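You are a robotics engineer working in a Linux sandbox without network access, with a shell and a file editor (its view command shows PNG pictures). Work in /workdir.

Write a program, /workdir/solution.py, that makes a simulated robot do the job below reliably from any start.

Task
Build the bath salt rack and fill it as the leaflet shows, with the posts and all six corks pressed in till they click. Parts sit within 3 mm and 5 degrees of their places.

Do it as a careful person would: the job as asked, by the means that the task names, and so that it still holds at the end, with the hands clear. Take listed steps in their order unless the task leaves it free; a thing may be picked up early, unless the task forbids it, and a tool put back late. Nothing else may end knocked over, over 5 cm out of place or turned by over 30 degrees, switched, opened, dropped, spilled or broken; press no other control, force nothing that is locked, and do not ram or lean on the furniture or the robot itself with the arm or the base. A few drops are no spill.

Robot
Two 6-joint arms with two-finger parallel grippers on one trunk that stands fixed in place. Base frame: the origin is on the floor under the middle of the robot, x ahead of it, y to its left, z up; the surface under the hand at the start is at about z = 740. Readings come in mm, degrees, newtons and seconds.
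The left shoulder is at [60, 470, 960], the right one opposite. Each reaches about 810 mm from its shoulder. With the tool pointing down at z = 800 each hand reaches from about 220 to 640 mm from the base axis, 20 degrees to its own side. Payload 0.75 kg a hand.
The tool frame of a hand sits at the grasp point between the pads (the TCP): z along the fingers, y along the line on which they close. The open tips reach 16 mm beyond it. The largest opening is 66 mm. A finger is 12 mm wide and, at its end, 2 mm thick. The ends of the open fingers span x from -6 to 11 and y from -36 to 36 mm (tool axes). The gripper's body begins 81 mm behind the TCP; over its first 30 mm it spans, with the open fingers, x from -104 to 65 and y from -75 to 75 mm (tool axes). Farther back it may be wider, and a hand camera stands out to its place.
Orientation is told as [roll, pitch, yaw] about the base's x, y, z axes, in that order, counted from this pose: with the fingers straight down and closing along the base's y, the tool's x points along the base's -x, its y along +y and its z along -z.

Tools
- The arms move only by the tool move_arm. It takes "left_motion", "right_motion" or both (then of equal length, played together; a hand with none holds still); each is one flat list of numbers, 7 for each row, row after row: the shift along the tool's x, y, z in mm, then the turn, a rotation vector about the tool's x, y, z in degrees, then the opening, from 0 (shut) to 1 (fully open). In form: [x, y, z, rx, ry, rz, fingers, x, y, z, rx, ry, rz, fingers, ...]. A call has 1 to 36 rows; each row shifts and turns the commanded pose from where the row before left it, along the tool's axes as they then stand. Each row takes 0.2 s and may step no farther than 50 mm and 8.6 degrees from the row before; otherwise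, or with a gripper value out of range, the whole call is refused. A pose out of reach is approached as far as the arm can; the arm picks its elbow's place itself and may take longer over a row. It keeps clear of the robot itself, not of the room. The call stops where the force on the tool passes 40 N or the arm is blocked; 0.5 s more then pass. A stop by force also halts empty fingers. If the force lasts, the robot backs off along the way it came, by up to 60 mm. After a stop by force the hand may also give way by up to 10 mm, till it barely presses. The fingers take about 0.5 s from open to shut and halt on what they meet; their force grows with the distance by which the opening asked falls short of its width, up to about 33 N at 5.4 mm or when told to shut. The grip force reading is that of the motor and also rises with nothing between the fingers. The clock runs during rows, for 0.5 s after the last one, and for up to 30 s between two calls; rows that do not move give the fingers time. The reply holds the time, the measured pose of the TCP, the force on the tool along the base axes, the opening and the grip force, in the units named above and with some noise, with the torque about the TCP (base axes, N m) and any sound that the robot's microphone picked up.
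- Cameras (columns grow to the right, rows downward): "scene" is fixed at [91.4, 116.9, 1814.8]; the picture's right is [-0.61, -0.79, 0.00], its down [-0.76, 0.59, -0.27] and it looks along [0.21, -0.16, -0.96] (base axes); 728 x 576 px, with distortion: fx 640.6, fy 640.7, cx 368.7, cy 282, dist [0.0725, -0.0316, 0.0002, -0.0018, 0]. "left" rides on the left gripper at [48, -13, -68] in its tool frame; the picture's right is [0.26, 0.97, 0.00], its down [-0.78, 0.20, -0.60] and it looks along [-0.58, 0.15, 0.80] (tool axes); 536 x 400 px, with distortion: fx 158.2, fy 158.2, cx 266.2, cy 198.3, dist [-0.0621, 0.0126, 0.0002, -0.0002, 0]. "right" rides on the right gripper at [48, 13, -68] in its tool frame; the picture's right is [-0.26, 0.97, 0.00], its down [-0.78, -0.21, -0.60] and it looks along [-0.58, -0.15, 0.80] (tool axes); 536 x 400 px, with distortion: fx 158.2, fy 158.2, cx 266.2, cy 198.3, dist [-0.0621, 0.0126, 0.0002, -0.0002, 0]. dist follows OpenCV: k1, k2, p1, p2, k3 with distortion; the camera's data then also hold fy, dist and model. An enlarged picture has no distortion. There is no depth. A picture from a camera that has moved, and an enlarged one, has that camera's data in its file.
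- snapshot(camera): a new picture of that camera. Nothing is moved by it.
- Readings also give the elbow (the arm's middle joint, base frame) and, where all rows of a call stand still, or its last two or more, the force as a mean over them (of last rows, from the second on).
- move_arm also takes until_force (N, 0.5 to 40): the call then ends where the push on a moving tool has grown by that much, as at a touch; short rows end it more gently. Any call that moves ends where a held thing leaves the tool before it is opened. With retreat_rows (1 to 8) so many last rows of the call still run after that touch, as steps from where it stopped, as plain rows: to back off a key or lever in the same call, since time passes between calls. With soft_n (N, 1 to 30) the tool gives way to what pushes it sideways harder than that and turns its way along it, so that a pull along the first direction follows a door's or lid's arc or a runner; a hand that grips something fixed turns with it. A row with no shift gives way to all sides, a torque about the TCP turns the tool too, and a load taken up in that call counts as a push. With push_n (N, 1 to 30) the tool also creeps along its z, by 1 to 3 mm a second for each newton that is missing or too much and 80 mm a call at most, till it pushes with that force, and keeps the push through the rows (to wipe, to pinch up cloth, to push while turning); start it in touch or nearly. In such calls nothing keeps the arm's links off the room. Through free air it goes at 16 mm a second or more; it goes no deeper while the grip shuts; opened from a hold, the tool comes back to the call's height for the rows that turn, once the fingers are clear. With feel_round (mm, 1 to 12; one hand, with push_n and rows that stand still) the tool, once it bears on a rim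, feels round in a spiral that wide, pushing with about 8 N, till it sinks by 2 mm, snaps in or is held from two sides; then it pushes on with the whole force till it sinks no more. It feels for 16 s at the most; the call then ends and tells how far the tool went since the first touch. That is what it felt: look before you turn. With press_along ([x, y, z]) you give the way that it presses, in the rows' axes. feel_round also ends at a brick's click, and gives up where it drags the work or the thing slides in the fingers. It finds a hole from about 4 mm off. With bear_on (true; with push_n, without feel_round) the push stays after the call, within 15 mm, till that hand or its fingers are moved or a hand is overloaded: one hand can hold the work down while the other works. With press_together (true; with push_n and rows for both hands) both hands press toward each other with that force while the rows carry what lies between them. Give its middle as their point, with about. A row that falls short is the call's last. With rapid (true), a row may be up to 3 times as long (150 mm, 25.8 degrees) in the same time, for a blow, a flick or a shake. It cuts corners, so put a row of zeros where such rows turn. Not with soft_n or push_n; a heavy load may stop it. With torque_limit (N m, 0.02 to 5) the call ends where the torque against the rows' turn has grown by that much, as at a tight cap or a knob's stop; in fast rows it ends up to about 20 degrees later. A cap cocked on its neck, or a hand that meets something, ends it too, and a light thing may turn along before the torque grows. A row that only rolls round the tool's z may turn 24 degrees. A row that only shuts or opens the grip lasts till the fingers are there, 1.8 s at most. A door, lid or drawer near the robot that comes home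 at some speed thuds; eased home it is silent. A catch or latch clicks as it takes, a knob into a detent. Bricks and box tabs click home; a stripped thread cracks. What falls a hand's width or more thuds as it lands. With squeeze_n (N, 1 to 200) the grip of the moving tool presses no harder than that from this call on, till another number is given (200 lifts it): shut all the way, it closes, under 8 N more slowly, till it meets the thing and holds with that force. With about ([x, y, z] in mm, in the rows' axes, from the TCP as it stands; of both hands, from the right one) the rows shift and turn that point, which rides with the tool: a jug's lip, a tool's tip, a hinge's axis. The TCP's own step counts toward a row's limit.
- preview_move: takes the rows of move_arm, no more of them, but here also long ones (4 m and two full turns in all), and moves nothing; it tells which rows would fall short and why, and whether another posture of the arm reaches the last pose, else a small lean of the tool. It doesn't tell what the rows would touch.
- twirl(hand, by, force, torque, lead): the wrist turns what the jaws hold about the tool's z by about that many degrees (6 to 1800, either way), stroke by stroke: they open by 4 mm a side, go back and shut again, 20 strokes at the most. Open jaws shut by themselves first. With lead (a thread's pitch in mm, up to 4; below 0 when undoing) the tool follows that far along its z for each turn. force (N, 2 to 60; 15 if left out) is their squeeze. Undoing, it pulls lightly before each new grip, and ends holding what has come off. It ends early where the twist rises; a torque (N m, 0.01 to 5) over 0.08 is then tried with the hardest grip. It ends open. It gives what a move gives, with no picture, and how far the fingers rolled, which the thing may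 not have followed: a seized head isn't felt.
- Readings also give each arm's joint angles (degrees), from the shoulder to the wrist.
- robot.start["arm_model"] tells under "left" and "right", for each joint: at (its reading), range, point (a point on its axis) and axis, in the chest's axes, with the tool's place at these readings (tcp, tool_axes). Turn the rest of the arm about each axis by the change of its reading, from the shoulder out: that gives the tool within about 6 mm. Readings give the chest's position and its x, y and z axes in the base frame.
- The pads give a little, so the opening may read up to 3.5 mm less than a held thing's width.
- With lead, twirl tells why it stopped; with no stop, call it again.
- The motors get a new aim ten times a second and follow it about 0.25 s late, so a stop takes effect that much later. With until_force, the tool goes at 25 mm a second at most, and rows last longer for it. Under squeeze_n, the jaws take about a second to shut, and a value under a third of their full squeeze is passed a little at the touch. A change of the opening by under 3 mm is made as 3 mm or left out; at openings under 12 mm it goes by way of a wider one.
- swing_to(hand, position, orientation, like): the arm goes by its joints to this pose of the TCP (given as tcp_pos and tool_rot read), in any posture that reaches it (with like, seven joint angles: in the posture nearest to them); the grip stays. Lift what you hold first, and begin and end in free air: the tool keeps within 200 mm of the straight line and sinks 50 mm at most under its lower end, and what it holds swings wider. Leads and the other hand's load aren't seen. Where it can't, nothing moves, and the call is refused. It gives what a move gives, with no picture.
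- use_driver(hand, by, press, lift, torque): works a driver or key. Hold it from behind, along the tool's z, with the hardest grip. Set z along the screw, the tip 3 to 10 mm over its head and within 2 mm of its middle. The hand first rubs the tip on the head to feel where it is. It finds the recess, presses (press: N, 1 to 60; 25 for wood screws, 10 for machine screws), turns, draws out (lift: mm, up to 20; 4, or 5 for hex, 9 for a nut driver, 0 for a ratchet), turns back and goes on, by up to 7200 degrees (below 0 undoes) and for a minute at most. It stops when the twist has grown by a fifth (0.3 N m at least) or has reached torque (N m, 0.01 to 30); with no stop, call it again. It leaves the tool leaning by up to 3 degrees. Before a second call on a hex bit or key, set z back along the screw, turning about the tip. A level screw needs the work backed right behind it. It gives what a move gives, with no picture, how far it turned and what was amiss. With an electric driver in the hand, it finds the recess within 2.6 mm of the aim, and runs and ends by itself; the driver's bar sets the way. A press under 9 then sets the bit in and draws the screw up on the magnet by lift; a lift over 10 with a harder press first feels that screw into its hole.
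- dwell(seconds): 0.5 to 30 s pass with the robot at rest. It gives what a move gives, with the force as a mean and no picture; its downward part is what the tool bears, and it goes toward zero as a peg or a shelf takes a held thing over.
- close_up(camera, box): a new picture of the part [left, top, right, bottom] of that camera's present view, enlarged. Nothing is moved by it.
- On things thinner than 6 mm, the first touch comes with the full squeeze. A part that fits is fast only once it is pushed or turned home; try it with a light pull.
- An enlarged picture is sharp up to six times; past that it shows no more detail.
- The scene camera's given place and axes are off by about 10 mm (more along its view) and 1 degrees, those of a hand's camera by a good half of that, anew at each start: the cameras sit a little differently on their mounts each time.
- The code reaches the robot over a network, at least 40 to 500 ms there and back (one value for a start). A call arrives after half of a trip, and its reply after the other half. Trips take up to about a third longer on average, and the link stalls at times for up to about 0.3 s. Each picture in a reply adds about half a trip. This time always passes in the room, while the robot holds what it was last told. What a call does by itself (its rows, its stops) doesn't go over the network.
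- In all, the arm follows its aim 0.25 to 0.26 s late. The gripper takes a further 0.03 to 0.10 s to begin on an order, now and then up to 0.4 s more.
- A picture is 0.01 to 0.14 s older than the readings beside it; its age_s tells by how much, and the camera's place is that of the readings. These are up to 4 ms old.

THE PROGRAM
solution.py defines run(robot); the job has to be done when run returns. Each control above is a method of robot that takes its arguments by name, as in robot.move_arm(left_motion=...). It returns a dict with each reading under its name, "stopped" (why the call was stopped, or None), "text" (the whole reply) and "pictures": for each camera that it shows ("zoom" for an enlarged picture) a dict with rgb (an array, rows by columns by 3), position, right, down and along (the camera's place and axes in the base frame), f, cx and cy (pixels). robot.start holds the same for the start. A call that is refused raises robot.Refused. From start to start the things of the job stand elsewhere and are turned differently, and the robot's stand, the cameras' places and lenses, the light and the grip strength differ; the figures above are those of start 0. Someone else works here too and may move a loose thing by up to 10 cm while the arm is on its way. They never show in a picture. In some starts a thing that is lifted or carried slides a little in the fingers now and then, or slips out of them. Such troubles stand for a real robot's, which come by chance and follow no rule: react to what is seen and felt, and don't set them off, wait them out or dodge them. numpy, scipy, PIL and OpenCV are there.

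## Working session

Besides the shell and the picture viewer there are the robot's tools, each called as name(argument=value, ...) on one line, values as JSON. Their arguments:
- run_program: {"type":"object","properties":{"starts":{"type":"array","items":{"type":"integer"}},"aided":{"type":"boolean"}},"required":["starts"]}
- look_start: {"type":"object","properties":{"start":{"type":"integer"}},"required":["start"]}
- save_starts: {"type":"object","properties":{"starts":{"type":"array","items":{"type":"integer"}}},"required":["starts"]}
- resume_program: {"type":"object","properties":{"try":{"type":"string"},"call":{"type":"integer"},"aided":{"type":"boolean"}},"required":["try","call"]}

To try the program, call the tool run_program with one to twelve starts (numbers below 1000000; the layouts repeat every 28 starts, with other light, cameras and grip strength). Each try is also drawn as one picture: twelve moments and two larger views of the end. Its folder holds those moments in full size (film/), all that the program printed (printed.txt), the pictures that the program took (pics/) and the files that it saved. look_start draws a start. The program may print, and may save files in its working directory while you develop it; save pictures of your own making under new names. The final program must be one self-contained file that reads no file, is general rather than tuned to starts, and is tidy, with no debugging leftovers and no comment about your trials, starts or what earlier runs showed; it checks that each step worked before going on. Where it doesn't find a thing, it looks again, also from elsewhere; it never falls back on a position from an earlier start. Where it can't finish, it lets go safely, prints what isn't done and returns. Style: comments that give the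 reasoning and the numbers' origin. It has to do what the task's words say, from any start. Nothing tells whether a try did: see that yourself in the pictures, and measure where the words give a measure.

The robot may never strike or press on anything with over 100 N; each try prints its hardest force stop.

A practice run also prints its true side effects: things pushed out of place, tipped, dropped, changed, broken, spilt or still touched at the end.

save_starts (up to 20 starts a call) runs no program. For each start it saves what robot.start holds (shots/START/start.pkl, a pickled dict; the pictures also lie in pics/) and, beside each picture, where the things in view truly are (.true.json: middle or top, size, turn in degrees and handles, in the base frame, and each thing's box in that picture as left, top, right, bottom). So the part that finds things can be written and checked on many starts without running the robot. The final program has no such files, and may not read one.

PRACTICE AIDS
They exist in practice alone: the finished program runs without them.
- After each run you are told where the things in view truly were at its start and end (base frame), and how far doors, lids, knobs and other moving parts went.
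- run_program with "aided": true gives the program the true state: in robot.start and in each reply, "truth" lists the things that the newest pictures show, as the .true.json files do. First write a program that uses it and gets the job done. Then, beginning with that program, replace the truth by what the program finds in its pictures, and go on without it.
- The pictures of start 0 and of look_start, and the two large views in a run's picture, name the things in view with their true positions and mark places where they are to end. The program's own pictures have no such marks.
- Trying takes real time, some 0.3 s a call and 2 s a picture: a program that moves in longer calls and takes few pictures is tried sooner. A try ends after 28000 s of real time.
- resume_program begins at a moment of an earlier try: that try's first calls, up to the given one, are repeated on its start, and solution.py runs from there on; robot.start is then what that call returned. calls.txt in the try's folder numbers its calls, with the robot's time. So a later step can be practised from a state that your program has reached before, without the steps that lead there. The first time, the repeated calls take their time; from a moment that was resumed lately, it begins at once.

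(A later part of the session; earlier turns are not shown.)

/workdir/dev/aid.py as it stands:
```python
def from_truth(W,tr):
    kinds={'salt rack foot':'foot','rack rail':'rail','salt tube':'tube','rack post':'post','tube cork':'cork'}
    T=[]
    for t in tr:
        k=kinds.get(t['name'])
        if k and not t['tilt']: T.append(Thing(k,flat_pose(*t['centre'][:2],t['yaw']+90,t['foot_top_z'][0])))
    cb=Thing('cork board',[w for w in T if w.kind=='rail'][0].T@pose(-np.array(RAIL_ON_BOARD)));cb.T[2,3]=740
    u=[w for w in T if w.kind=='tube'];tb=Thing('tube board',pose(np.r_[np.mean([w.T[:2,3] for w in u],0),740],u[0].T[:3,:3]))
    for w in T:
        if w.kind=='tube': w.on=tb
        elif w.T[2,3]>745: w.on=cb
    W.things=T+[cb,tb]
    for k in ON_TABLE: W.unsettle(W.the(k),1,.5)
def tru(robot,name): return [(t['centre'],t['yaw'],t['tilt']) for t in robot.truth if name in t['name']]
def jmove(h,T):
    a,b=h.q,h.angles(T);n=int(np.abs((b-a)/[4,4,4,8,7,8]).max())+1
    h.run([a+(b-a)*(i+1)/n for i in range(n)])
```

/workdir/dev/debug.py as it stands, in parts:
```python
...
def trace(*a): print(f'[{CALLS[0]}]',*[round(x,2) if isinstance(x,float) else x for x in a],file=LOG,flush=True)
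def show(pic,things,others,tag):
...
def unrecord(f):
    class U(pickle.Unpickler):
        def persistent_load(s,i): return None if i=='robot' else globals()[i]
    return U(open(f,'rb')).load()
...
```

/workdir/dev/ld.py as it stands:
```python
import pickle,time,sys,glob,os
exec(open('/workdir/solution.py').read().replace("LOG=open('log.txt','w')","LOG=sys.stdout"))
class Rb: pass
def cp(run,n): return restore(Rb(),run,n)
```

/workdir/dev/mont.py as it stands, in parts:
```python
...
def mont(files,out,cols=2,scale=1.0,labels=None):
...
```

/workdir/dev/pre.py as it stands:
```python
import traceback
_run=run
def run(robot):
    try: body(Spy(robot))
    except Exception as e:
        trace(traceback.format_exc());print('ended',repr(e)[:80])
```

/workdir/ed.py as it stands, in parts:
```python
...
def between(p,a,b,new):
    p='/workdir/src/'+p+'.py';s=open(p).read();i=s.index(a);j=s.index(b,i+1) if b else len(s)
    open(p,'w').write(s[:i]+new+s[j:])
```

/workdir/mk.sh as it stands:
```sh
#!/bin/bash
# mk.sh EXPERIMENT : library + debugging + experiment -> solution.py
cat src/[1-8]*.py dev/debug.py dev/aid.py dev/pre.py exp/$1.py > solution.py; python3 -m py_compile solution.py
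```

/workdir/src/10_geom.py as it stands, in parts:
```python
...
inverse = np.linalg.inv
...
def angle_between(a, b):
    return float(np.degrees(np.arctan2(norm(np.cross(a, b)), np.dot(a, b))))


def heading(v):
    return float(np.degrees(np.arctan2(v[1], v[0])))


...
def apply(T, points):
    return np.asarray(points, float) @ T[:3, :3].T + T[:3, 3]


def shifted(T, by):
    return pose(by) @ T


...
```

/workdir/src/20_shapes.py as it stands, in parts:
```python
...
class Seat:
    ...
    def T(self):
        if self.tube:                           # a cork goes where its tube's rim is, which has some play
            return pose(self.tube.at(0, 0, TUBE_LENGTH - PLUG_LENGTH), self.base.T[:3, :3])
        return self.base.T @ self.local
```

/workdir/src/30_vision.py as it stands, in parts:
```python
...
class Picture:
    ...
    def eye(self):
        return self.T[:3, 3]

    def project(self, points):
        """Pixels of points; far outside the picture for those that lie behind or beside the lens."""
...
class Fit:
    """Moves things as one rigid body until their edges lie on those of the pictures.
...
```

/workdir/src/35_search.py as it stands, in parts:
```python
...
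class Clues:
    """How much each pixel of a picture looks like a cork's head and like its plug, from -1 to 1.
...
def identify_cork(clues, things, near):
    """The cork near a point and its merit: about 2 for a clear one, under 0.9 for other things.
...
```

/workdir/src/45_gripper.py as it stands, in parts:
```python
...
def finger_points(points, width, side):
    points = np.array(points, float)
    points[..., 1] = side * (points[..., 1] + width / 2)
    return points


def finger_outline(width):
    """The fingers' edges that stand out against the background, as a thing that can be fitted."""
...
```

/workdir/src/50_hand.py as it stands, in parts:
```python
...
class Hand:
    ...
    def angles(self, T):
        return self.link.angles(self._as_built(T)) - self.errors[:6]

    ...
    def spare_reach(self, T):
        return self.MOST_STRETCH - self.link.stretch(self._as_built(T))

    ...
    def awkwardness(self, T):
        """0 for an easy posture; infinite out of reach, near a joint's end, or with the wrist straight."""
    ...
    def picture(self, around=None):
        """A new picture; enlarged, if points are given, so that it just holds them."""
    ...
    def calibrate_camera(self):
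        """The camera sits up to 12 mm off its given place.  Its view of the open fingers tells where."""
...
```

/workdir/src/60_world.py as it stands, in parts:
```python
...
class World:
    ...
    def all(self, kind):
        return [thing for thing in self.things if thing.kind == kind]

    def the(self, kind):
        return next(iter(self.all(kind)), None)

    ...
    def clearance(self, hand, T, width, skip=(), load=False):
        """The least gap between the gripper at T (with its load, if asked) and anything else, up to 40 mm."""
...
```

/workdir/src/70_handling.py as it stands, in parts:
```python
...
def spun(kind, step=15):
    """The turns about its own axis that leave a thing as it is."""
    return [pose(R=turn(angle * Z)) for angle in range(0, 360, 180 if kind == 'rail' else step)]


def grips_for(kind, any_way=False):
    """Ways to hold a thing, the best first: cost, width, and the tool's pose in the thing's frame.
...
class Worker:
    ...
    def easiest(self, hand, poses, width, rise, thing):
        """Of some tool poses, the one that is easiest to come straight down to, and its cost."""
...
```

```bash
cd /workdir && ./L 025_start58 366 424 170 | grep -vE "rival|settle|CHECKP"; echo; ./L 025_start61 455 475 170 | grep -vE "rival|settle|CHECKP"
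```

```text
[367]   enter 0 -1.68 0.85 -4.98 3.0
[368]   sunk [ 0.4 -0.4  0.8] [-2.   4.  -1.8]
[373]   locate left foot 0.62 404 [-0.2  0.1  0.   0.1 -0.1 -0.2] [1.6 1.6 0.6 0.2 0.1 0.6]
[373]   refine green tube 0.94 82 [ 0.1 -0.1  1.  -0.4 -0.1 -0. ] [0.5 0.6 0.4 0.3 0.3 0. ]
[373] PROUD green tube 1.04 False [-0.1  0.4 57.3]
[373] DONE green tube
[373]  travel left [ 260.  500. 1040.] 0.0 (0, 0) 22 [  8.3 -30.  122.    1.9  90.3  14.8] None
[374]  travel right [ 270.  -405.4  995. ] 0.0 (0, 0) 9 [ 21.8 -35.1 134.9  -3.5  65.7  22.6] None
[376]   locate right cork board 0.84 839 [-0.4  0.1 -0.2 -0.  -0.1 -0.1] [1.3 1.4 1.1 0.3 0.3 0.3]
[376]  travel right [ 296.3 -356.3  989.9] 0.0 (0, 0) 7 [ 20.5 -29.2 133.2  10.2  56.5 -23.6] None
[378]   locate right cork board 0.89 819 [-0.   0.2 -0.1  0.1  0.   0. ] [1.1 1.1 0.9 0.2 0.2 0.2]
[378] CORK 1.14 [ 211.8 -610.3  752.4] 67.34 92.29
[378] CORK 2.08 [ 256.6 -475.4  751.9] 2.4 137.21
[378] CORK 2.2 [ 255.7 -346.1  751.7] 0.24 -71.99
[378] CORK 1.98 [ 297.6 -429.4  762.1] 1.97 140.55
[378] CORK 1.94 [ 296.4 -608.4  752. ] 1.96 83.85
[378] CORK 1.85 [ 359.9 -309.7  761.8] 3.75 -173.88
[378]  travel right [ 225.3 -633.9  864.6] 0.0 (0, 0) 19 [-46.2 -11.7 144.3   4.8  42.4 -24. ] None
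[380]   locate right cork board 0.84 200 [-0.8 -0.6  0.2  0.  -0.  -0. ] [1.3 1.3 1.1 0.3 0.3 0.2]
[380]  travel right [ 222.4 -621.8  866.8] 0.0 (0, 0) 11 [ -56.6  -10.9  144.3   22.1   48.3 -106. ] None
[382]   locate right cork board 0.74 128 [ 0.2  0.4  0.1  0.1 -0.1  0.1] [1.1 1.1 1.  0.3 0.3 0.2]
[382] TROUBLE the cork is not where it was
[382]  travel right [ 269.7 -405.3  995. ] 0.0 (0, 0) 22 [ 21.8 -35.4 135.   -3.6  65.6  22.7] None
[384]   locate right cork board 0.83 839 [-0.3 -0.1 -0.3 -0.  -0.  -0.1] [1.1 1.1 1.  0.3 0.3 0.2]
[384]  travel right [ 296.2 -356.4  989.9] 0.0 (0, 0) 7 [ 20.5 -29.2 133.2  10.2  56.5 -23.6] None
[386]   locate right cork board 0.9 803 [ 0.3  0.2 -0.   0.1  0.   0. ] [1.  1.  0.9 0.2 0.2 0.2]
[386] CORK 2.13 [ 256.5 -475.4  751.9] 2.51 151.27
[386] CORK 2.18 [ 255.5 -346.1  751.6] 0.59 -73.93
[386] CORK 1.96 [ 297.4 -429.5  762.1] 1.81 147.05
[386] CORK 2.04 [ 296.3 -608.4  752. ] 2.07 93.37
[386] CORK 1.88 [ 359.8 -309.7  761.8] 3.54 -170.99
[386] CORK 1.18 [ 400.5 -361.1  759.8] 89.05 1.67
[386]  travel right [ 396.1 -376.3  874.1] 0.0 (0, 0) 11 [ 21.7   3.7 125.2 -13.9  41.1  57. ] None
[388]   locate right cork board 0.92 613 [ 0.1 -0.2 -0.  -0.1  0.1 -0. ] [1.1 1.1 1.  0.3 0.3 0.2]
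[388]  travel right [ 411.5 -372.6  874.1] 0.0 (0, 0) 11 [ 12.3   4.6 124.   11.7  37.3 -30.4] None
[390]   locate right cork board 0.85 394 [ 0.5  0.6  0.3 -0.1  0.1  0. ] [1.  1.  1.  0.2 0.2 0.2]
[390] TROUBLE the cork is not where it was
[390]  travel right [ 269.8 -405.3  995. ] 0.0 (0, 0) 12 [ 22.  -35.1 134.8  -3.8  65.8  22.9] None
[392]   locate right cork board 0.84 839 [-0.4 -0.1 -0.1 -0.  -0.1 -0. ] [1.  1.  1.  0.2 0.2 0.2]
[392]  travel right [ 296.2 -356.3  989.9] 0.0 (0, 0) 7 [ 20.6 -29.2 133.2  10.1  56.6 -23.5] None
[394]   locate right cork board 0.89 808 [ 0.1  0.3  0.1  0.   0.  -0. ] [1.  1.  0.9 0.2 0.2 0.2]
[394] CORK 2.17 [ 255.6 -346.1  751.6] 0.22 34.76
[394] CORK 2.16 [ 256.3 -475.2  752. ] 1.76 149.13
[394] CORK 2.03 [ 297.4 -429.3  762. ] 2.02 149.79
[394] CORK 1.99 [ 296.1 -608.3  752.2] 2.3 78.61
[394] CORK 1.91 [ 359.8 -309.6  761.8] 3.45 -166.89
[394] CORK 1.16 [ 400.6 -361.   759.7] 89.64 1.73
[394]  travel right [ 396.1 -376.2  874. ] 0.0 (0, 0) 10 [ 21.8   3.7 125.1 -14.   41.1  57.1] None
[396]   locate right cork board 0.92 607 [ 0.1 -0.3  0.1 -0.1  0.1 -0. ] [1.  1.1 1.  0.3 0.3 0.2]
[396]  travel right [ 411.5 -372.5  874. ] 0.0 (0, 0) 11 [ 12.3   4.6 124.   11.7  37.4 -30.4] None
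[398]   locate right cork board 0.87 396 [ 0.4  0.6  0.2 -0.1  0.1  0. ] [1.  1.  1.  0.2 0.2 0.2]
[398] TROUBLE the cork is not where it was
[398]  travel right [ 269.8 -405.2  995. ] 0.0 (0, 0) 12 [ 22.  -35.1 134.8  -3.8  65.8  22.9] None
[400]   locate right cork board 0.84 841 [-0.2 -0.  -0.3  0.  -0.1 -0. ] [1.  1.  1.  0.2 0.2 0.2]
[400]  travel right [ 296.3 -356.2  989.9] 0.0 (0, 0) 7 [ 20.5 -29.1 133.2  10.2  56.5 -23.5] None
[402]   locate right cork board 0.89 809 [0.1 0.  0.1 0.1 0.  0. ] [1.  1.  0.9 0.2 0.2 0.2]
[402] CORK 1.14 [ 212.  -610.6  752.4] 67.56 95.17
[402] CORK 2.12 [ 256.5 -475.3  751.9] 2.32 156.17
[402] CORK 2.21 [ 255.6 -346.1  751.7] 0.19 -56.27
[402] CORK 1.98 [ 297.5 -429.4  762.1] 2.01 146.05
[402] CORK 2.09 [ 296.3 -608.1  752.1] 1.55 100.37
[402] CORK 1.89 [ 359.7 -309.7  761.8] 3.01 -162.67
[402]  travel right [ 225.5 -634.2  864.5] 0.0 (0, 0) 19 [-46.3 -11.7 144.1   4.8  42.4 -24. ] None
[404]   locate right cork board 0.86 199 [-0.7 -0.4  0.2  0.1 -0.  -0. ] [1.1 1.1 1.1 0.3 0.3 0.2]
[404]  travel right [ 222.8 -622.1  866.7] 0.0 (0, 0) 11 [ -56.6  -10.7  144.2   22.2   48.3 -106.1] None
[406]   locate right cork board 0.74 127 [ 0.1  0.1 -0.1  0.1 -0.  -0. ] [1.  1.  1.  0.3 0.3 0.2]
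[406] TROUBLE the cork is not where it was
[406]  travel right [ 269.7 -405.3  995. ] 0.0 (0, 0) 22 [ 21.8 -35.4 135.   -3.6  65.6  22.6] None
[408]   locate right cork board 0.83 845 [-0.3 -0.1 -0.2 -0.1 -0.  -0. ] [1.  1.  1.  0.3 0.3 0.2]
[408]  travel right [ 296.2 -356.3  989.9] 0.0 (0, 0) 7 [ 20.5 -29.2 133.2  10.2  56.5 -23.6] None
[410]   locate right cork board 0.89 813 [ 0.2  0.1  0.   0.1 -0.   0. ] [1.  1.  0.9 0.2 0.2 0.2]
[410] CORK 2.14 [ 256.4 -475.3  751.9] 2.19 153.98
[410] CORK 2.15 [ 255.4 -346.1  751.7] 0.69 -20.76
[410] CORK 2.01 [ 297.3 -429.4  762.1] 1.88 136.77
[410] CORK 2.04 [ 296.  -608.4  752.1] 2.17 80.53
[410] CORK 1.87 [ 359.8 -309.7  761.8] 3.56 -176.09
[410]  travel right [ 454.4 -427.3  999.1] 0.0 (0, 0) 11 [ 6.1  8.2 91.3  2.4 79.8  5.2] None
[412]   locate right cork board 0.87 808 [ 0.2 -0.1  0.2 -0.1 -0.   0. ] [1.  1.  1.  0.2 0.2 0.2]
[412] CORK 1.27 [ 401.  -361.2  759.2] 89.76 0.61
[412]  travel right [ 396.6 -376.4  873.5] 0.0 (0, 0) 9 [ 21.7   3.8 125.1 -14.1  41.   57.1] None
[414]   locate right cork board 0.92 594 [ 0.1 -0.   0.1 -0.1  0.1 -0. ] [1.  1.  0.9 0.2 0.2 0.2]
[414]  travel right [ 412.  -372.7  873.5] 0.0 (0, 0) 11 [ 12.3   4.7 123.9  11.7  37.3 -30.5] None
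[416]   locate right cork board 0.85 388 [ 0.1  0.4 -0.1 -0.1  0.1  0. ] [1.  1.  1.  0.2 0.2 0.2]
[416] EXAMINED 1.41 [ 401.2 -361.1  759.6] 88.59 -0.37
[416] plan cork right inf
[416] plan cork right 2.42 5.0 1.46 170.46 [  28.    20.8  122.1    3.8   37.6 -154.3]
[416]  travel right [ 356.7 -309.8  824.8] 0.0 (0, 0) 15 [  27.9   14.   120.9    3.6   45.6 -154. ] None
[418]   locate right cork board 0.79 484 [-0.3  0.3 -0.  -0.1  0.4  0.1] [1.1 1.  1.  0.3 0.3 0.2]
[418]   refine cork 0.81 64 [-1.1 -0.2 -0.1 -0.   0.  -0. ] [0.2 0.1 0.3 0.5 0.5 1. ]
[421]   locate right cork board 0.82 416 [-0.4 -0.   0.3 -0.1  0.1  0. ] [0.6 0.6 0.6 0.2 0.2 0.1]
[421]   refine cork 0.68 65 [ 0.1 -0.1 -0.  -0.   0.  -0. ] [0.2 0.1 0.3 0.5 0.5 1. ]
[421]   off by [-0.9  0.1 -0.4]
[422]   width 24.4
[423]  travel right [282.1 -20.8 912.1] 0.0 (0, 40) 16 [ 62.3  29.3  75.9   6.2  70.4 -43. ] 4.0

[455]   press 22 [-1.1 -1.1 -3.4] [-3.2 -5.7 27.8] 24.2
[456]       ROBOT: heard: snap
[456]   press 25 [ -2.1  -3.8 -14.5] [ 0.6 -0.1 20.3] 23.8
[460]   locate right foot 0.61 518 [-0.3  0.2 -0.1 -0.  -0.1 -0. ] [1.6 1.6 0.5 0.1 0.1 0.6]
[460]   refine cork 0.73 65 [ 0.2  0.1  0.8 -0.1 -0.  -0. ] [0.3 0.3 0.6 0.7 0.7 0. ]
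[460] PROUD cork 0.77 True [-0.   0.1 57.3]
[460] DONE cork of the green tube
[460] plan cork right 1.07 15.0 13.37 165.51 [   4.7   22.4  124.     1.8   44.5 -164.7]
[460]  travel right [ 357.4 -440.3  815.1] 0.0 (40, 0) 21 [   4.8   15.3  123.1    1.2   52.4 -163.8] None
[462]   locate right cork board 0.75 601 [-1.8 -0.6 -0.   0.4 -0.1  0.1] [1.3 1.4 1.  0.3 0.3 0.3]
[462]   refine cork 0.68 68 [ 0.2  0.7 -0.  -0.1 -0.1 -0. ] [0.3 0.2 0.3 0.5 0.5 1. ]
[465]   locate right cork board 0.73 456 [-0.3 -0.   0.1  0.1 -0.2 -0. ] [0.6 0.6 0.6 0.1 0.2 0.1]
[465]   refine cork 0.44 68 [ 1.7 -0.7 -0.1  0.1  0.1  0. ] [0.3 0.2 0.3 0.5 0.5 1. ]
[465] TROUBLE the cork is not where it was
[467]  travel right [ 370.4 -401.1  995.8] 0.0 (0, 0) 22 [ 17.1 -16.6 121.6  -8.4  58.6  18.7] None
[470]   locate right cork board 0.88 827 [ 0.5 -0.1  0.  -0.1 -0.1  0.1] [1.2 1.2 1.1 0.3 0.3 0.2]
[470]  travel right [ 395.6 -351.4  990.7] 0.0 (0, 0) 7 [ 17.1 -10.9 118.1   5.6  53.  -27.4] None
[472]   locate right cork board 0.94 848 [ 0.   0.2  0.1  0.  -0.1  0. ] [1.  1.  0.9 0.2 0.2 0.2]
[472] CORK 1.98 [ 358.6 -440.3  751.9] 1.36 139.97
[472] CORK 1.92 [ 400.3 -604.4  752.2] 1.98 75.13
[472] plan cork right 1.82 0.0 1.36 -40.03 [  8.2  16.6 133.5  -6.3  27.1  10.4]
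[472]  travel right [ 361.  -440.   814.9] 0.0 (0, 0) 7 [  8.3   8.6 132.4  -5.8  36.2   9.7] None
[474]   locate right cork board 0.74 467 [ 0.7 -0.2  0.   0.  -0.1  0.1] [1.1 1.1 1.  0.2 0.2 0.2]
[474]   refine cork 0.86 61 [-0.  -0.  -0.   0.   0.1 -0. ] [0.2 0.1 0.3 0.5 0.4 1. ]
```

```bash
cd /workdir && ./L 025_start64 396 448 170 | grep -vE "rival|settle|CHECKP"; ./L 025_start64 575 670 170 | grep -E "CORK|TROUBLE|EXAM|plan|width|refine"
```

```text
[399]   locate right foot 0.63 499 [-0.8 -0.6  0.2  0.   0.   0. ] [1.7 1.6 0.5 0.1 0.1 0.6]
[399]   refine cork 0.65 66 [ 0.3 -0.2 -0.1  0.1  0.5  0. ] [0.4 0.4 0.5 0.7 0.7 0. ]
[399] PROUD cork -0.07 True [ 0.5 -0.1 57.3]
[399] DONE cork of the orange tube
[399] plan cork right inf
[399]  travel right [ 620.3 -340.3  873.2] 0.0 (0, 0) 10 [ 18.7  39.1  69.2 -18.8  57.6  47.7] None
[401]   locate right cork board 0.85 195 [ 0.4 -0.5 -0.  -0.   0.   0. ] [1.3 1.4 1.  0.3 0.3 0.3]
[401]  travel right [ 632.7 -349.8  873.2] 0.0 (0, 0) 8 [12.4 37.9 71.5 -1.4 50.7 -6.1] None
[403]   locate right cork board 0.96 98 [ 0.4 -0.1 -0.   0.   0.  -0. ] [1.  1.  0.9 0.2 0.2 0.2]
[403] EXAMINED 1.99 [ 639.8 -328.4  751.5] 0.95 52.23
[403] plan cork right 2.79 45.0 44.88 -30.94 [ 26.6  50.8  78.9 -65.7  41.3  99.5]
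[403]  travel right [ 634.6 -325.1  815.3] 0.0 (0, 40) 14 [ 26.6  45.3  79.6 -61.2  43.6  93.4] None
[405]   locate right cork board 0.48 154 None None
[406]   locate right cork board 0.5 386 None None
[406] TROUBLE the cork board is not where it was
[406]  travel right [ 325.4 -298.9 1104.5] 0.0 (0, 0) 18 [ 40.2 -15.9  99.7 -12.3  84.5  37.2] None
[408] spot cork board 0.72 [ 520. -356.] 0.0
[408]   locate right cork board 0.8 448 [ 3.   1.2  0.1  0.   0.  -0. ] [ 8.8 12.8  1.1  0.3  0.3  2.9]
[408]  travel right [ 493.5 -373.9 1006.5] 0.0 (0, 0) 8 [14.7 10.  88.  -5.3 72.2 12.4] None
[410]   locate right cork board 0.89 1233 [ 1.   0.7  0.  -0.1  0.   0.1] [1.7 1.9 1.  0.2 0.2 0.3]
[410] plan cork right inf
[410] plan cork right 3.25 30.0 29.89 -31.69 [  23.    51.6   70.6  -37.7   44.7 -107.8]
[410]  travel right [ 634.5 -325.4  811.5] 0.0 (0, 40) 18 [  23.    46.8   70.5  -35.2   48.8 -111.5] None
[412]   locate right cork board 0.6 181 [ 0.2  0.5 -0.1  0.2  0.1 -0. ] [1.4 1.5 1.  0.3 0.3 0.3]
[412]   refine cork 0.0 45 [-0.7  0.  -0.  -0.  -0.   0. ] [1.2 1.2 0.3 0.5 0.5 1. ]
[412] TROUBLE the cork is not where it was
[412]  travel right [ 422.2 -353.  1002.5] 0.0 (0, 0) 16 [ 21.9  -4.1 107.3  -8.6  62.9  21.1] None
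[414]   locate right cork board 0.9 842 [-0.4 -0.3  0.  -0.1 -0.1  0. ] [1.2 1.3 1.1 0.3 0.3 0.2]
[414]  travel right [ 449.5 -305.8  997. ] 0.0 (0, 0) 7 [ 20.9   1.  103.4   5.   56.8 -25.1] None
[416]   locate right cork board 0.95 830 [ 0.3  0.1 -0.3  0.  -0.   0. ] [1.  1.  0.9 0.2 0.2 0.2]
[416] CORK 2.25 [ 411.3 -437.7  751.9] 2.24 138.13
[416] CORK 2.03 [ 455.6 -552.4  752.3] 2.75 105.69
[416] CORK 1.34 [ 559.4 -405.2  758.7] 83.32 0.79
[416] CORK 1.01 [ 626.4 -436.3  771.1] 89.55 157.63
[416]  travel right [ 550.1 -421.7  880.5] 0.0 (0, 0) 9 [ 10.   24.4  92.6 -13.6  51.   38.1] None
[418]   locate right cork board 0.77 369 [ 0.2 -0.1  0.5 -0.   0.1  0. ] [1.1 1.1 1.  0.3 0.3 0.2]
[418]  travel right [ 569.2 -421.5  880.5] 0.0 (0, 0) 10 [  3.3  27.5  87.    7.1  53.1 -39.6] None
[420]   locate right cork board 0.82 460 [0.2 0.2 0.2 0.  0.1 0. ] [1.  1.  1.  0.2 0.2 0.2]
[420] EXAMINED 1.36 [ 558.  -404.7  760.1] 88.25 0.1
[420] plan cork right inf
[420]  travel right [ 617.3 -452.8  892.9] 0.0 (0, 0) 9 [  5.4  35.2  71.2 -11.2  60.8  30.8] None
[422]   locate right cork board 0.85 151 [-0.1  0.1  0.1 -0.1  0.  -0. ] [1.  1.  1.  0.2 0.2 0.2]
[422]  travel right [ 630.1 -454.9  892.9] 0.0 (0, 0) 7 [  1.2  36.8  68.4   1.3  60.3 -18.2] None
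[424]   locate right cork board 0.89 134 [ 0.3  0.3 -0.7 -0.1  0.1 -0.1] [0.9 1.  0.9 0.2 0.2 0.2]
[424] TROUBLE the cork is not where it was
[424]  travel right [ 422.3 -353.  1002.5] 0.0 (0, 0) 12 [ 22.   -4.  107.2  -9.   63.   21.4] None
[426]   locate right cork board 0.9 849 [-0.5 -0.   0.2 -0.  -0.1 -0. ] [1.  1.1 1.  0.2 0.2 0.2]
[426]  travel right [ 449.6 -305.7  997. ] 0.0 (0, 0) 7 [ 21.    1.  103.4   5.   56.9 -25. ] None
[428]   locate right cork board 0.96 821 [ 0.1 -0.  -0.1  0.  -0.  -0. ] [1.  1.  0.9 0.2 0.2 0.2]
[428] CORK 2.21 [ 411.3 -437.6  751.9] 2.27 123.63
[428] CORK 1.96 [ 455.7 -552.6  752.1] 2.77 98.0
[428] CORK 1.34 [ 559.3 -404.9  759. ] 83.49 0.96
[428]  travel right [ 586.9 -372.8 1007.6] 0.0 (0, 0) 14 [11.8 34.1 49.9 -3.8 91.   9. ] None
[430]   locate right cork board 0.9 745 [ 0.4  0.1  0.2 -0.1  0.   0. ] [1.  1.  1.  0.2 0.2 0.2]
[430]  travel right [ 450.1 -511.8 1006. ] 0.0 (0, 0) 13 [ -3.6   0.2 100.7  -5.8  69.3  14.4] None
[432]   locate right cork board 0.91 770 [-0.1 -0.4  0.4 -0.   0.1  0. ] [1.  1.  1.  0.2 0.2 0.2]
[432]  travel right [ 456.1 -141.7 1002.5] 0.0 (0, 0) 13 [40.7 21.  73.4 -2.8 70.7 -2.1] None
[434]   locate right cork board 0.95 351 [ 0.3  0.1  0.1  0.  -0.  -0. ] [1.2 1.1 1.  0.3 0.3 0.2]
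[434]  travel right [ 556.3 -201.5 1002.5] 0.0 (0, 0) 6 [ 28.3  32.9  54.2   0.5  78.2 -14.7] None
[436]   locate right cork board 0.98 193 [ 0.2  0.1  0.1  0.  -0.  -0. ] [0.9 0.9 0.8 0.2 0.2 0.2]
[436]  travel right [417.  -58.7 989.7] 0.0 (0, 0) 7 [50.  21.2 77.9 -2.4 55.8 -2.9] None
[438]   locate right cork board 0 0 None None
[439]   locate right cork board 0.78 114 [ 0.2  0.1 -0.   0.  -0.  -0. ] [1.1 1.  1.  0.2 0.2 0.2]
[439]  travel right [ 550.1 -421.5  880.8] 0.0 (0, 0) 12 [ 10.1  24.4  92.4 -13.6  51.2  38.2] None
[441]   locate right cork board 0.97 302 [ 0.2 -0.1  0.2  0.   0.1  0. ] [1.1 1.1 1.  0.3 0.3 0.2]
[441]  travel right [ 569.1 -421.3  880.8] 0.0 (0, 0) 10 [  3.3  27.5  87.1   7.1  53.1 -39.6] None
[443]   locate right cork board 0.99 383 [0.1 0.1 0.2 0.  0.1 0. ] [1.  1.  1.  0.2 0.2 0.2]
[443] EXAMINED 1.34 [ 558.1 -404.6  760.1] 88.29 -0.03
[443] plan cork right inf
[443] plan cork right 1.06 15.0 15.02 -141.53 [ 10.5  29.4 110.2 -11.6  54.  164. ]
[443]  travel right [ 410.6 -437.3  815.2] 0.0 (0, 0) 24 [ 10.5  23.3 109.5 -11.   60.8 162.8] None
[446]   locate right cork board 0.61 332 [-1.2  0.4 -0.5 -0.1 -0.1  0. ] [1.1 1.1 1.  0.3 0.3 0.2]
[446]   refine cork 0.64 73 [-0.  -0.  -0.   0.   0.1 -0. ] [0.2 0.2 0.3 0.5 0.5 1. ]
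[575]   refine cork 0.71 41 [ 0.7  0.1 -0.2  0.1  0.6  0. ] [0.3 0.4 0.2 0.8 0.6 0. ]
[590] TROUBLE there is no cork to be had
[605] TROUBLE there is no cork to be had
[620] TROUBLE there is no cork to be had
[635] TROUBLE there is no cork to be had
[639] CORK 1.06 [ 643.7 -432.2  752.9] 88.22 -140.6
[643] TROUBLE the cork is not where it was
[662] CORK 1.04 [ 625.9 -435.   771.6] 88.69 155.59
[666] TROUBLE the cork is not where it was
```

```bash
cd /workdir && grep -E "^\[(382|390|398|416)\]" runs/025_start58/log.txt | grep guess | cut -c1-120; ls runs/025_start58/rec | grep exam; cat > dev/t16.py <<'EOF'
exec(open('/workdir/dev/ld.py').read())
ims=[]
for f in sys.argv[1:]:
    scout,views,near=unrecord(f)
    W=scout.world
    views=[Clues(v.picture,W.things,v.wood) for v in views]
    merit,cork=identify_cork(views,W.things,near)
    print(f,merit,cork and cork.middle,near)
    for v in views:
        show(v.picture,[cork] if cork else [],W.things,'t');im=cv2.imread(sorted(glob.glob('v/*'),key=os.path.getmtime)[-1])
        c=(v.picture.project(near)*1.5).astype(int);s=np.s_[max(0,c[1]-130):c[1]+130,max(0,c[0]-170):c[0]+170]
        h=cv2.resize(np.dstack([v.plug*0+0.5,(v.plug+1)/2,(v.head+1)/2]),None,fx=1.5,fy=1.5)
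        ims+=[im[s],(h[s]*255).astype(np.uint8)]
sys.path.insert(0,'dev');from mont import mont
mont(ims,'/tmp/m.png',4,1.0);os.system('rm -r v')
EOF
./mk.sh full; python3 dev/t16.py runs/025_start58/rec/0382_examine.pkl runs/025_start58/rec/0390_examine.pkl runs/025_start58/rec/0416_examine.pkl runs/025_start64/rec/0424_examine.pkl
```

```text
[382]     guess 0.4 -8.29 271.06 1288.0 0.14 119.41 0.43
[382]     guess 77.97 -0.56 139.29 1132.0 0.19 133.78 0.41
[382]     guess 65.77 94.69 163.39 1300.0 0.1 164.86 0.27
[382]     guess 70.02 -58.07 151.86 1248.0 0.03 163.71 0.17
[382]     guess 176.69 115.58 117.68 1144.0 0.14 156.04 0.32
[390]     guess 73.17 -0.75 410.16 1124.0 0.39 141.73 0.95
[390]     guess 90.87 179.31 330.93 1304.0 0.47 165.29 0.96
[390]     guess 65.49 -69.88 138.75 1272.0 0.17 164.81 0.36
[390]     guess 64.18 70.23 101.29 1260.0 0.17 147.93 0.34
[390]     guess 0.83 156.13 54.47 1320.0 0.25 126.2 0.42
[390]     guess 176.84 -34.22 10.77 1216.0 0.17 169.32 0.27
[398]     guess 71.49 -0.02 391.36 1116.0 0.43 132.62 1.0
[398]     guess 91.01 178.95 328.56 1308.0 0.45 164.99 0.93
[398]     guess 63.83 70.01 90.35 1264.0 0.17 146.8 0.33
[398]     guess 61.73 -63.88 155.12 1280.0 0.18 165.48 0.38
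[398]     guess 1.96 125.17 51.35 1316.0 0.27 124.73 0.45
[398]     guess 177.3 -19.61 12.9 1208.0 0.15 169.07 0.23
[416]     guess 88.59 -0.37 426.65 1280.0 0.72 173.87 1.41
[416]     guess 90.81 179.59 328.22 1304.0 0.47 165.48 0.96
[416]     guess 63.32 -59.43 156.18 1264.0 0.16 164.0 0.37
[416]     guess 91.57 132.15 217.57 1224.0 0.15 146.36 0.4
[416]     guess 2.09 116.42 50.96 1316.0 0.27 125.76 0.44
[416]     guess 177.35 -27.76 4.61 1212.0 0.16 169.64 0.25
0382_examine.pkl
0390_examine.pkl
0398_examine.pkl
0406_examine.pkl
0416_examine.pkl
0589_examine.pkl
[0]     guess 0.53 10.44 278.17 1284.0 0.16 119.48 0.45
[0]     guess 77.85 -0.59 137.77 1132.0 0.19 133.76 0.41
[0]     guess 68.46 93.13 169.59 1328.0 0.1 166.72 0.28
[0]     guess 64.92 -110.86 172.78 1348.0 0.08 167.31 0.24
[0]     guess 176.76 94.06 128.33 1132.0 0.14 153.79 0.33
runs/025_start58/rec/0382_examine.pkl 0.45160470220008475 [ 202.6 -623.9  752.3] [ 211.5 -610.3  752.4]
[0]     guess 73.17 -0.66 413.71 1124.0 0.39 141.74 0.95
[0]     guess 90.86 179.37 327.63 1304.0 0.47 165.29 0.96
[0]     guess 64.03 -59.34 161.85 1260.0 0.19 146.52 0.42
[0]     guess 87.77 133.16 76.91 1276.0 0.13 145.84 0.26
[0]     guess 1.77 136.87 59.83 1316.0 0.27 124.98 0.45
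[0]     guess 176.8 -34.33 12.0 1212.0 0.17 168.47 0.26
runs/025_start58/rec/0390_examine.pkl 0.9611775346947145 [ 412.  -361.1  759.2] [ 400.6 -361.1  759.8]
[0]     guess 88.61 -0.32 424.52 1276.0 0.71 173.9 1.4
[0]     guess 90.83 179.66 321.66 1304.0 0.46 165.49 0.94
[0]     guess 63.91 -59.76 167.39 1264.0 0.17 164.23 0.39
[0]     guess 91.35 132.48 225.25 1224.0 0.14 145.38 0.39
[0]     guess 2.43 118.07 52.16 1312.0 0.27 125.7 0.44
[0]     guess 177.06 -36.79 -4.17 1216.0 0.15 169.76 0.23
runs/025_start58/rec/0416_examine.pkl 1.3965126954719538 [ 401.2 -361.1  759.6] [ 401.  -361.2  759.2]
runs/025_start64/rec/0424_examine.pkl 0.0 None [ 626.6 -436.1  771.1]
```

View /tmp/m.png

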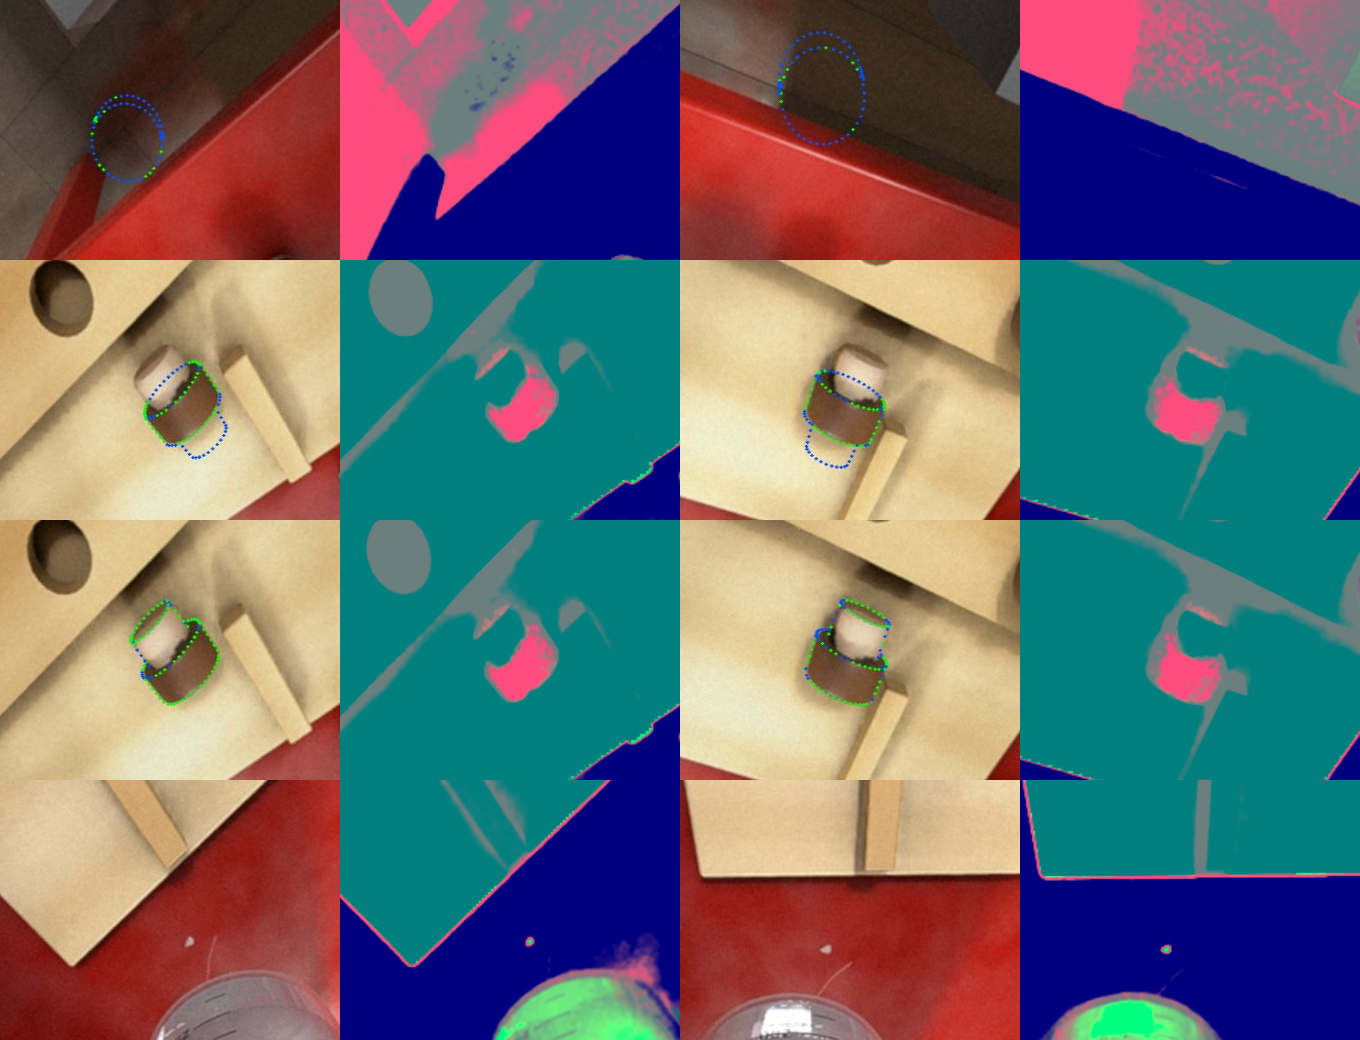

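```bash
cd /workdir && cat > dev/t17.py <<'EOF'
exec(open('/workdir/dev/ld.py').read())
for run,n in (('025_start65',74),('025_start71',80)):
    job=cp(run,n);W=job.world;w=job.worker
    seat=max([job.seats['left post'],job.seats['right post']],key=lambda s:s.T[1,3])
    print(run,seat.T[:3,3],W.the('tube board').T[:3,3],W.right.errors[:12])
    post=W.all('post')[0];turns=spun('post')
    for hand in W.hands:
      for cost,width,grip in grips_for('post'):
        lean=angle_between(-grip[:3,2],Z)
        if grip[0,2]<-0.01: continue
        a,_=w.easiest(hand,[post.T@R@grip for R in turns],width+12,50,post)
        P=[seat.T@R@grip for R in turns]
        b,_=w.easiest(hand,P,width+8,seat.hover,post)
        best=max(P,key=hand.spare_reach)
        print(hand.side,round(lean),round(a,1),round(b,1),'spare',round(hand.spare_reach(best),1),round(hand.spare_reach(shifted(best,seat.hover*Z)),1),'q5',round(hand.angles(best)[4]),'gap',round(W.clearance(hand,shifted(best,3*Z),width+8,[post]),1))
EOF
python3 dev/t17.py | sort -k1,1 -s | awk '$1!="left" || $2%15==0'
```

```text
025_start65 [376.6 196.8 748.8] [455.8 395.8 740. ] [ 0.1 -0.1  0.6 -0.9  0.3 -2.2  3.1  4.6  0.5 -0.1 -0.2  0. ]
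025_start71 [382.7 198.1 748.8] [453.2 406.  740. ] [ 0.2 -0.2 -0.1 -0.6 -0.3 -1.2 -1.   2.6 -0.3  0.   0.2  0. ]
left 15 inf 0.0 spare 228.3 224.0 q5 27 gap 24.2
left 30 inf 0.1 spare 279.7 276.7 q5 5 gap 17.7
left 0 inf 0.0 spare 179.6 175.4 q5 49 gap 30.0
left 45 inf 0.6 spare 322.7 322.9 q5 23 gap 16.5
left 60 inf 1.1 spare 349.3 354.9 q5 51 gap 18.0
left 75 inf 2.2 spare 352.0 364.2 q5 79 gap 6.8
left 15 inf 0.0 spare 226.4 222.1 q5 28 gap 28.5
left 30 inf 0.1 spare 277.8 274.8 q5 5 gap 15.9
left 0 inf 0.0 spare 177.8 173.5 q5 49 gap 30.0
left 45 inf 0.6 spare 320.9 320.9 q5 23 gap 15.3
left 60 inf 1.1 spare 347.6 353.0 q5 50 gap 15.3
left 75 inf 2.2 spare 350.6 362.6 q5 78 gap 6.8
right 20 0.0 inf spare -67.5 -69.6 q5 71 gap 28.8
right 15 0.0 inf spare -85.0 -87.3 q5 77 gap 29.0
right 25 0.1 inf spare -50.5 -52.3 q5 66 gap 28.7
right 10 0.0 inf spare -102.9 -105.3 q5 82 gap 29.3
right 30 0.2 inf spare -34.1 -35.6 q5 60 gap 28.7
right 5 0.0 inf spare -120.9 -123.4 q5 87 gap 29.6
right 35 0.3 inf spare -18.6 -19.7 q5 54 gap 28.7
right 0 0.0 inf spare -133.6 -136.0 q5 92 gap 30.0
right 40 0.5 inf spare -4.1 -4.7 q5 42 gap 28.8
right 45 0.7 inf spare 9.1 9.2 q5 29 gap 29.0
right 50 0.8 inf spare 20.9 21.7 q5 19 gap 28.8
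right 55 1.0 inf spare 31.1 32.7 q5 10 gap 20.8
right 60 1.1 inf spare 39.6 42.1 q5 5 gap 13.0
right 65 1.4 inf spare 46.1 49.5 q5 9 gap 5.7
right 70 1.5 inf spare 50.6 55.0 q5 16 gap 0.5
right 75 1.7 inf spare 53.0 58.4 q5 23 gap -1.4
right 20 0.0 inf spare -75.4 -77.5 q5 72 gap 28.8
right 15 0.0 inf spare -92.9 -95.2 q5 77 gap 29.0
right 25 0.0 inf spare -58.4 -60.2 q5 66 gap 28.7
right 10 0.0 inf spare -110.8 -113.2 q5 82 gap 29.3
right 30 0.2 inf spare -42.0 -43.5 q5 61 gap 28.7
right 5 0.0 inf spare -128.8 -131.3 q5 88 gap 29.6
right 35 0.3 inf spare -26.5 -27.6 q5 55 gap 28.7
right 0 0.0 inf spare -141.5 -143.9 q5 92 gap 30.0
right 40 0.5 inf spare -12.1 -12.6 q5 49 gap 28.8
right 45 0.6 inf spare 1.2 1.2 q5 33 gap 29.0
right 50 0.8 inf spare 13.0 13.7 q5 22 gap 28.8
right 55 1.0 inf spare 23.2 24.7 q5 13 gap 20.8
right 60 1.1 inf spare 31.6 34.0 q5 6 gap 13.0
right 65 1.4 inf spare 38.2 41.5 q5 8 gap 5.7
right 70 1.5 inf spare 42.7 47.0 q5 15 gap 0.4
right 75 1.7 inf spare 45.1 50.3 q5 22 gap -1.4
```

```bash
cd /workdir && cat > dev/t17b.py <<'EOF'
exec(open('/workdir/dev/ld.py').read())
job=cp('025_start65',74);W=job.world;w=job.worker;hand=W.right
seat=job.seats['left post'];post=W.all('post')[0]
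print(hand.link.limits)
for cost,width,grip in grips_for('post'):
    lean=angle_between(-grip[:3,2],Z)
    if grip[0,2]<-0.01 or not 42<lean<62: continue
    for R in spun('post'):
        T=seat.T@R@grip
        if hand.spare_reach(T)>0: print(round(lean),round(heading(T[:3,2])),round(hand.spare_reach(T),1),hand.angles(T),hand.awkwardness(T),hand.awkwardness(shifted(T,seat.hover*Z)),[round(W.clearance(hand,shifted(T,up*Z),width+8,[post]),1) for up in (3,10,20)])
EOF
python3 dev/t17b.py
```

```text
[[-175.  175.]
 [-104.   70.]
 [   2.  178.]
 [-175.  175.]
 [-105.  126.]
 [-175.  175.]]
45 60 9.1 [65.7 66.6 38.6 -6.9 29.3 13.3] inf inf [29.0, 36.0, 40.0]
45 75 6.7 [ 62.   67.6  36.7  18.6  31.9 -21.9] inf inf [29.0, 36.0, 40.0]
50 45 10.1 [ 69.7  67.5  39.4 -37.1  30.7  52.7] inf inf [29.2, 36.2, 40.0]
50 60 20.9 [ 65.8  64.   46.7 -12.1  19.1  18.5] inf inf [28.8, 35.5, 40.0]
50 75 18.2 [ 61.7  64.8  45.1  28.3  22.4 -31.7] inf inf [27.3, 34.3, 40.0]
50 90 2.5 [ 58.   70.8  32.8  42.2  37.8 -54.1] inf inf [27.3, 34.3, 40.0]
55 45 19.3 [ 70.2  65.8  45.7 -52.8  25.1  68.5] inf inf [29.5, 36.5, 40.0]
55 60 31.1 [ 65.9  62.6  52.5 -25.6  10.3  32. ] inf inf [20.8, 27.4, 37.1]
55 75 28.2 [ 61.5  63.4  50.9  47.   15.2 -50.4] inf 1.7783399190707698 [19.0, 26.0, 36.0]
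55 90 11.0 [ 57.4  68.6  40.1  55.6  32.5 -67.5] inf inf [19.0, 26.0, 36.0]
60 30 0.3 [ 74.4  74.7  30.6 -61.4  42.6  83. ] inf inf [29.9, 36.9, 40.0]
60 45 26.9 [ 70.6  65.2  50.2 -72.7  22.5  88.3] inf inf [26.8, 30.9, 38.0]
60 60 39.6 [ 66.   62.1  56.8 -80.5   4.9  86.9] inf inf [13.0, 19.4, 28.9]
60 75 36.5 [ 61.2  62.9  55.3  81.1  11.8 -84.4] inf inf [10.7, 17.7, 27.7]
60 90 18.0 [ 56.9  67.8  44.9  70.9  30.  -82.7] inf inf [10.7, 17.7, 27.7]
```

```bash
cd /workdir && cat ed.py && cat > /tmp/e1.py <<'EOF'
from ed import *
H='src/50_hand.py'
between(H,'    def calibrate_camera(self):','        return fit.match > 0.65\n','''    def calibrate_camera(self):
        """The camera sits up to 22 mm off its given place, most along its view.  The open fingers tell where."""
        tips = np.concatenate([finger_points([(0, 0, 24), (16, 14, -20), (-18, 0, -25)], self.width, s) for s in (1, -1)])
        pictures = [self.picture(), self.picture(apply(self.T, tips))]
        for picture in pictures:
            picture.T, picture.blind = self.given_mount, 0 * picture.blind
        spread = np.kron(np.eye(2), self.given_mount[:3, :3]) * [5, 5, 10, 0.35, 0.35, 0.35]
        # The fingers' inner edges make a false fit nearly as good, so the search is run many times.
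        fit = max((Fit(pictures, [finger_outline(self.width)], [], self.given_mount[:3, 3], spread) for _ in range(16)),
                  key=lambda fit: fit.match)
        trace('mount', self.side, fit.match, fit.spread @ fit.state)
        if fit.match > self.mount_match:
            self.mount, self.mount_match = inverse(fit.move) @ self.given_mount, fit.match
        return self.mount_match > 0.83
''')
EOF
echo
```

```text
def sub(p,old,new,n=1):
    p='/workdir/src/'+p+'.py' if '/' not in p else p
    s=open(p).read();assert s.count(old)>=1,(p,old[:60]);assert n!=1 or s.count(old)==1,(p,'many',old[:60])
    open(p,'w').write(s.replace(old,new))
def between(p,a,b,new):
    p='/workdir/src/'+p+'.py';s=open(p).read();i=s.index(a);j=s.index(b,i+1) if b else len(s)
    open(p,'w').write(s[:i]+new+s[j:])
```

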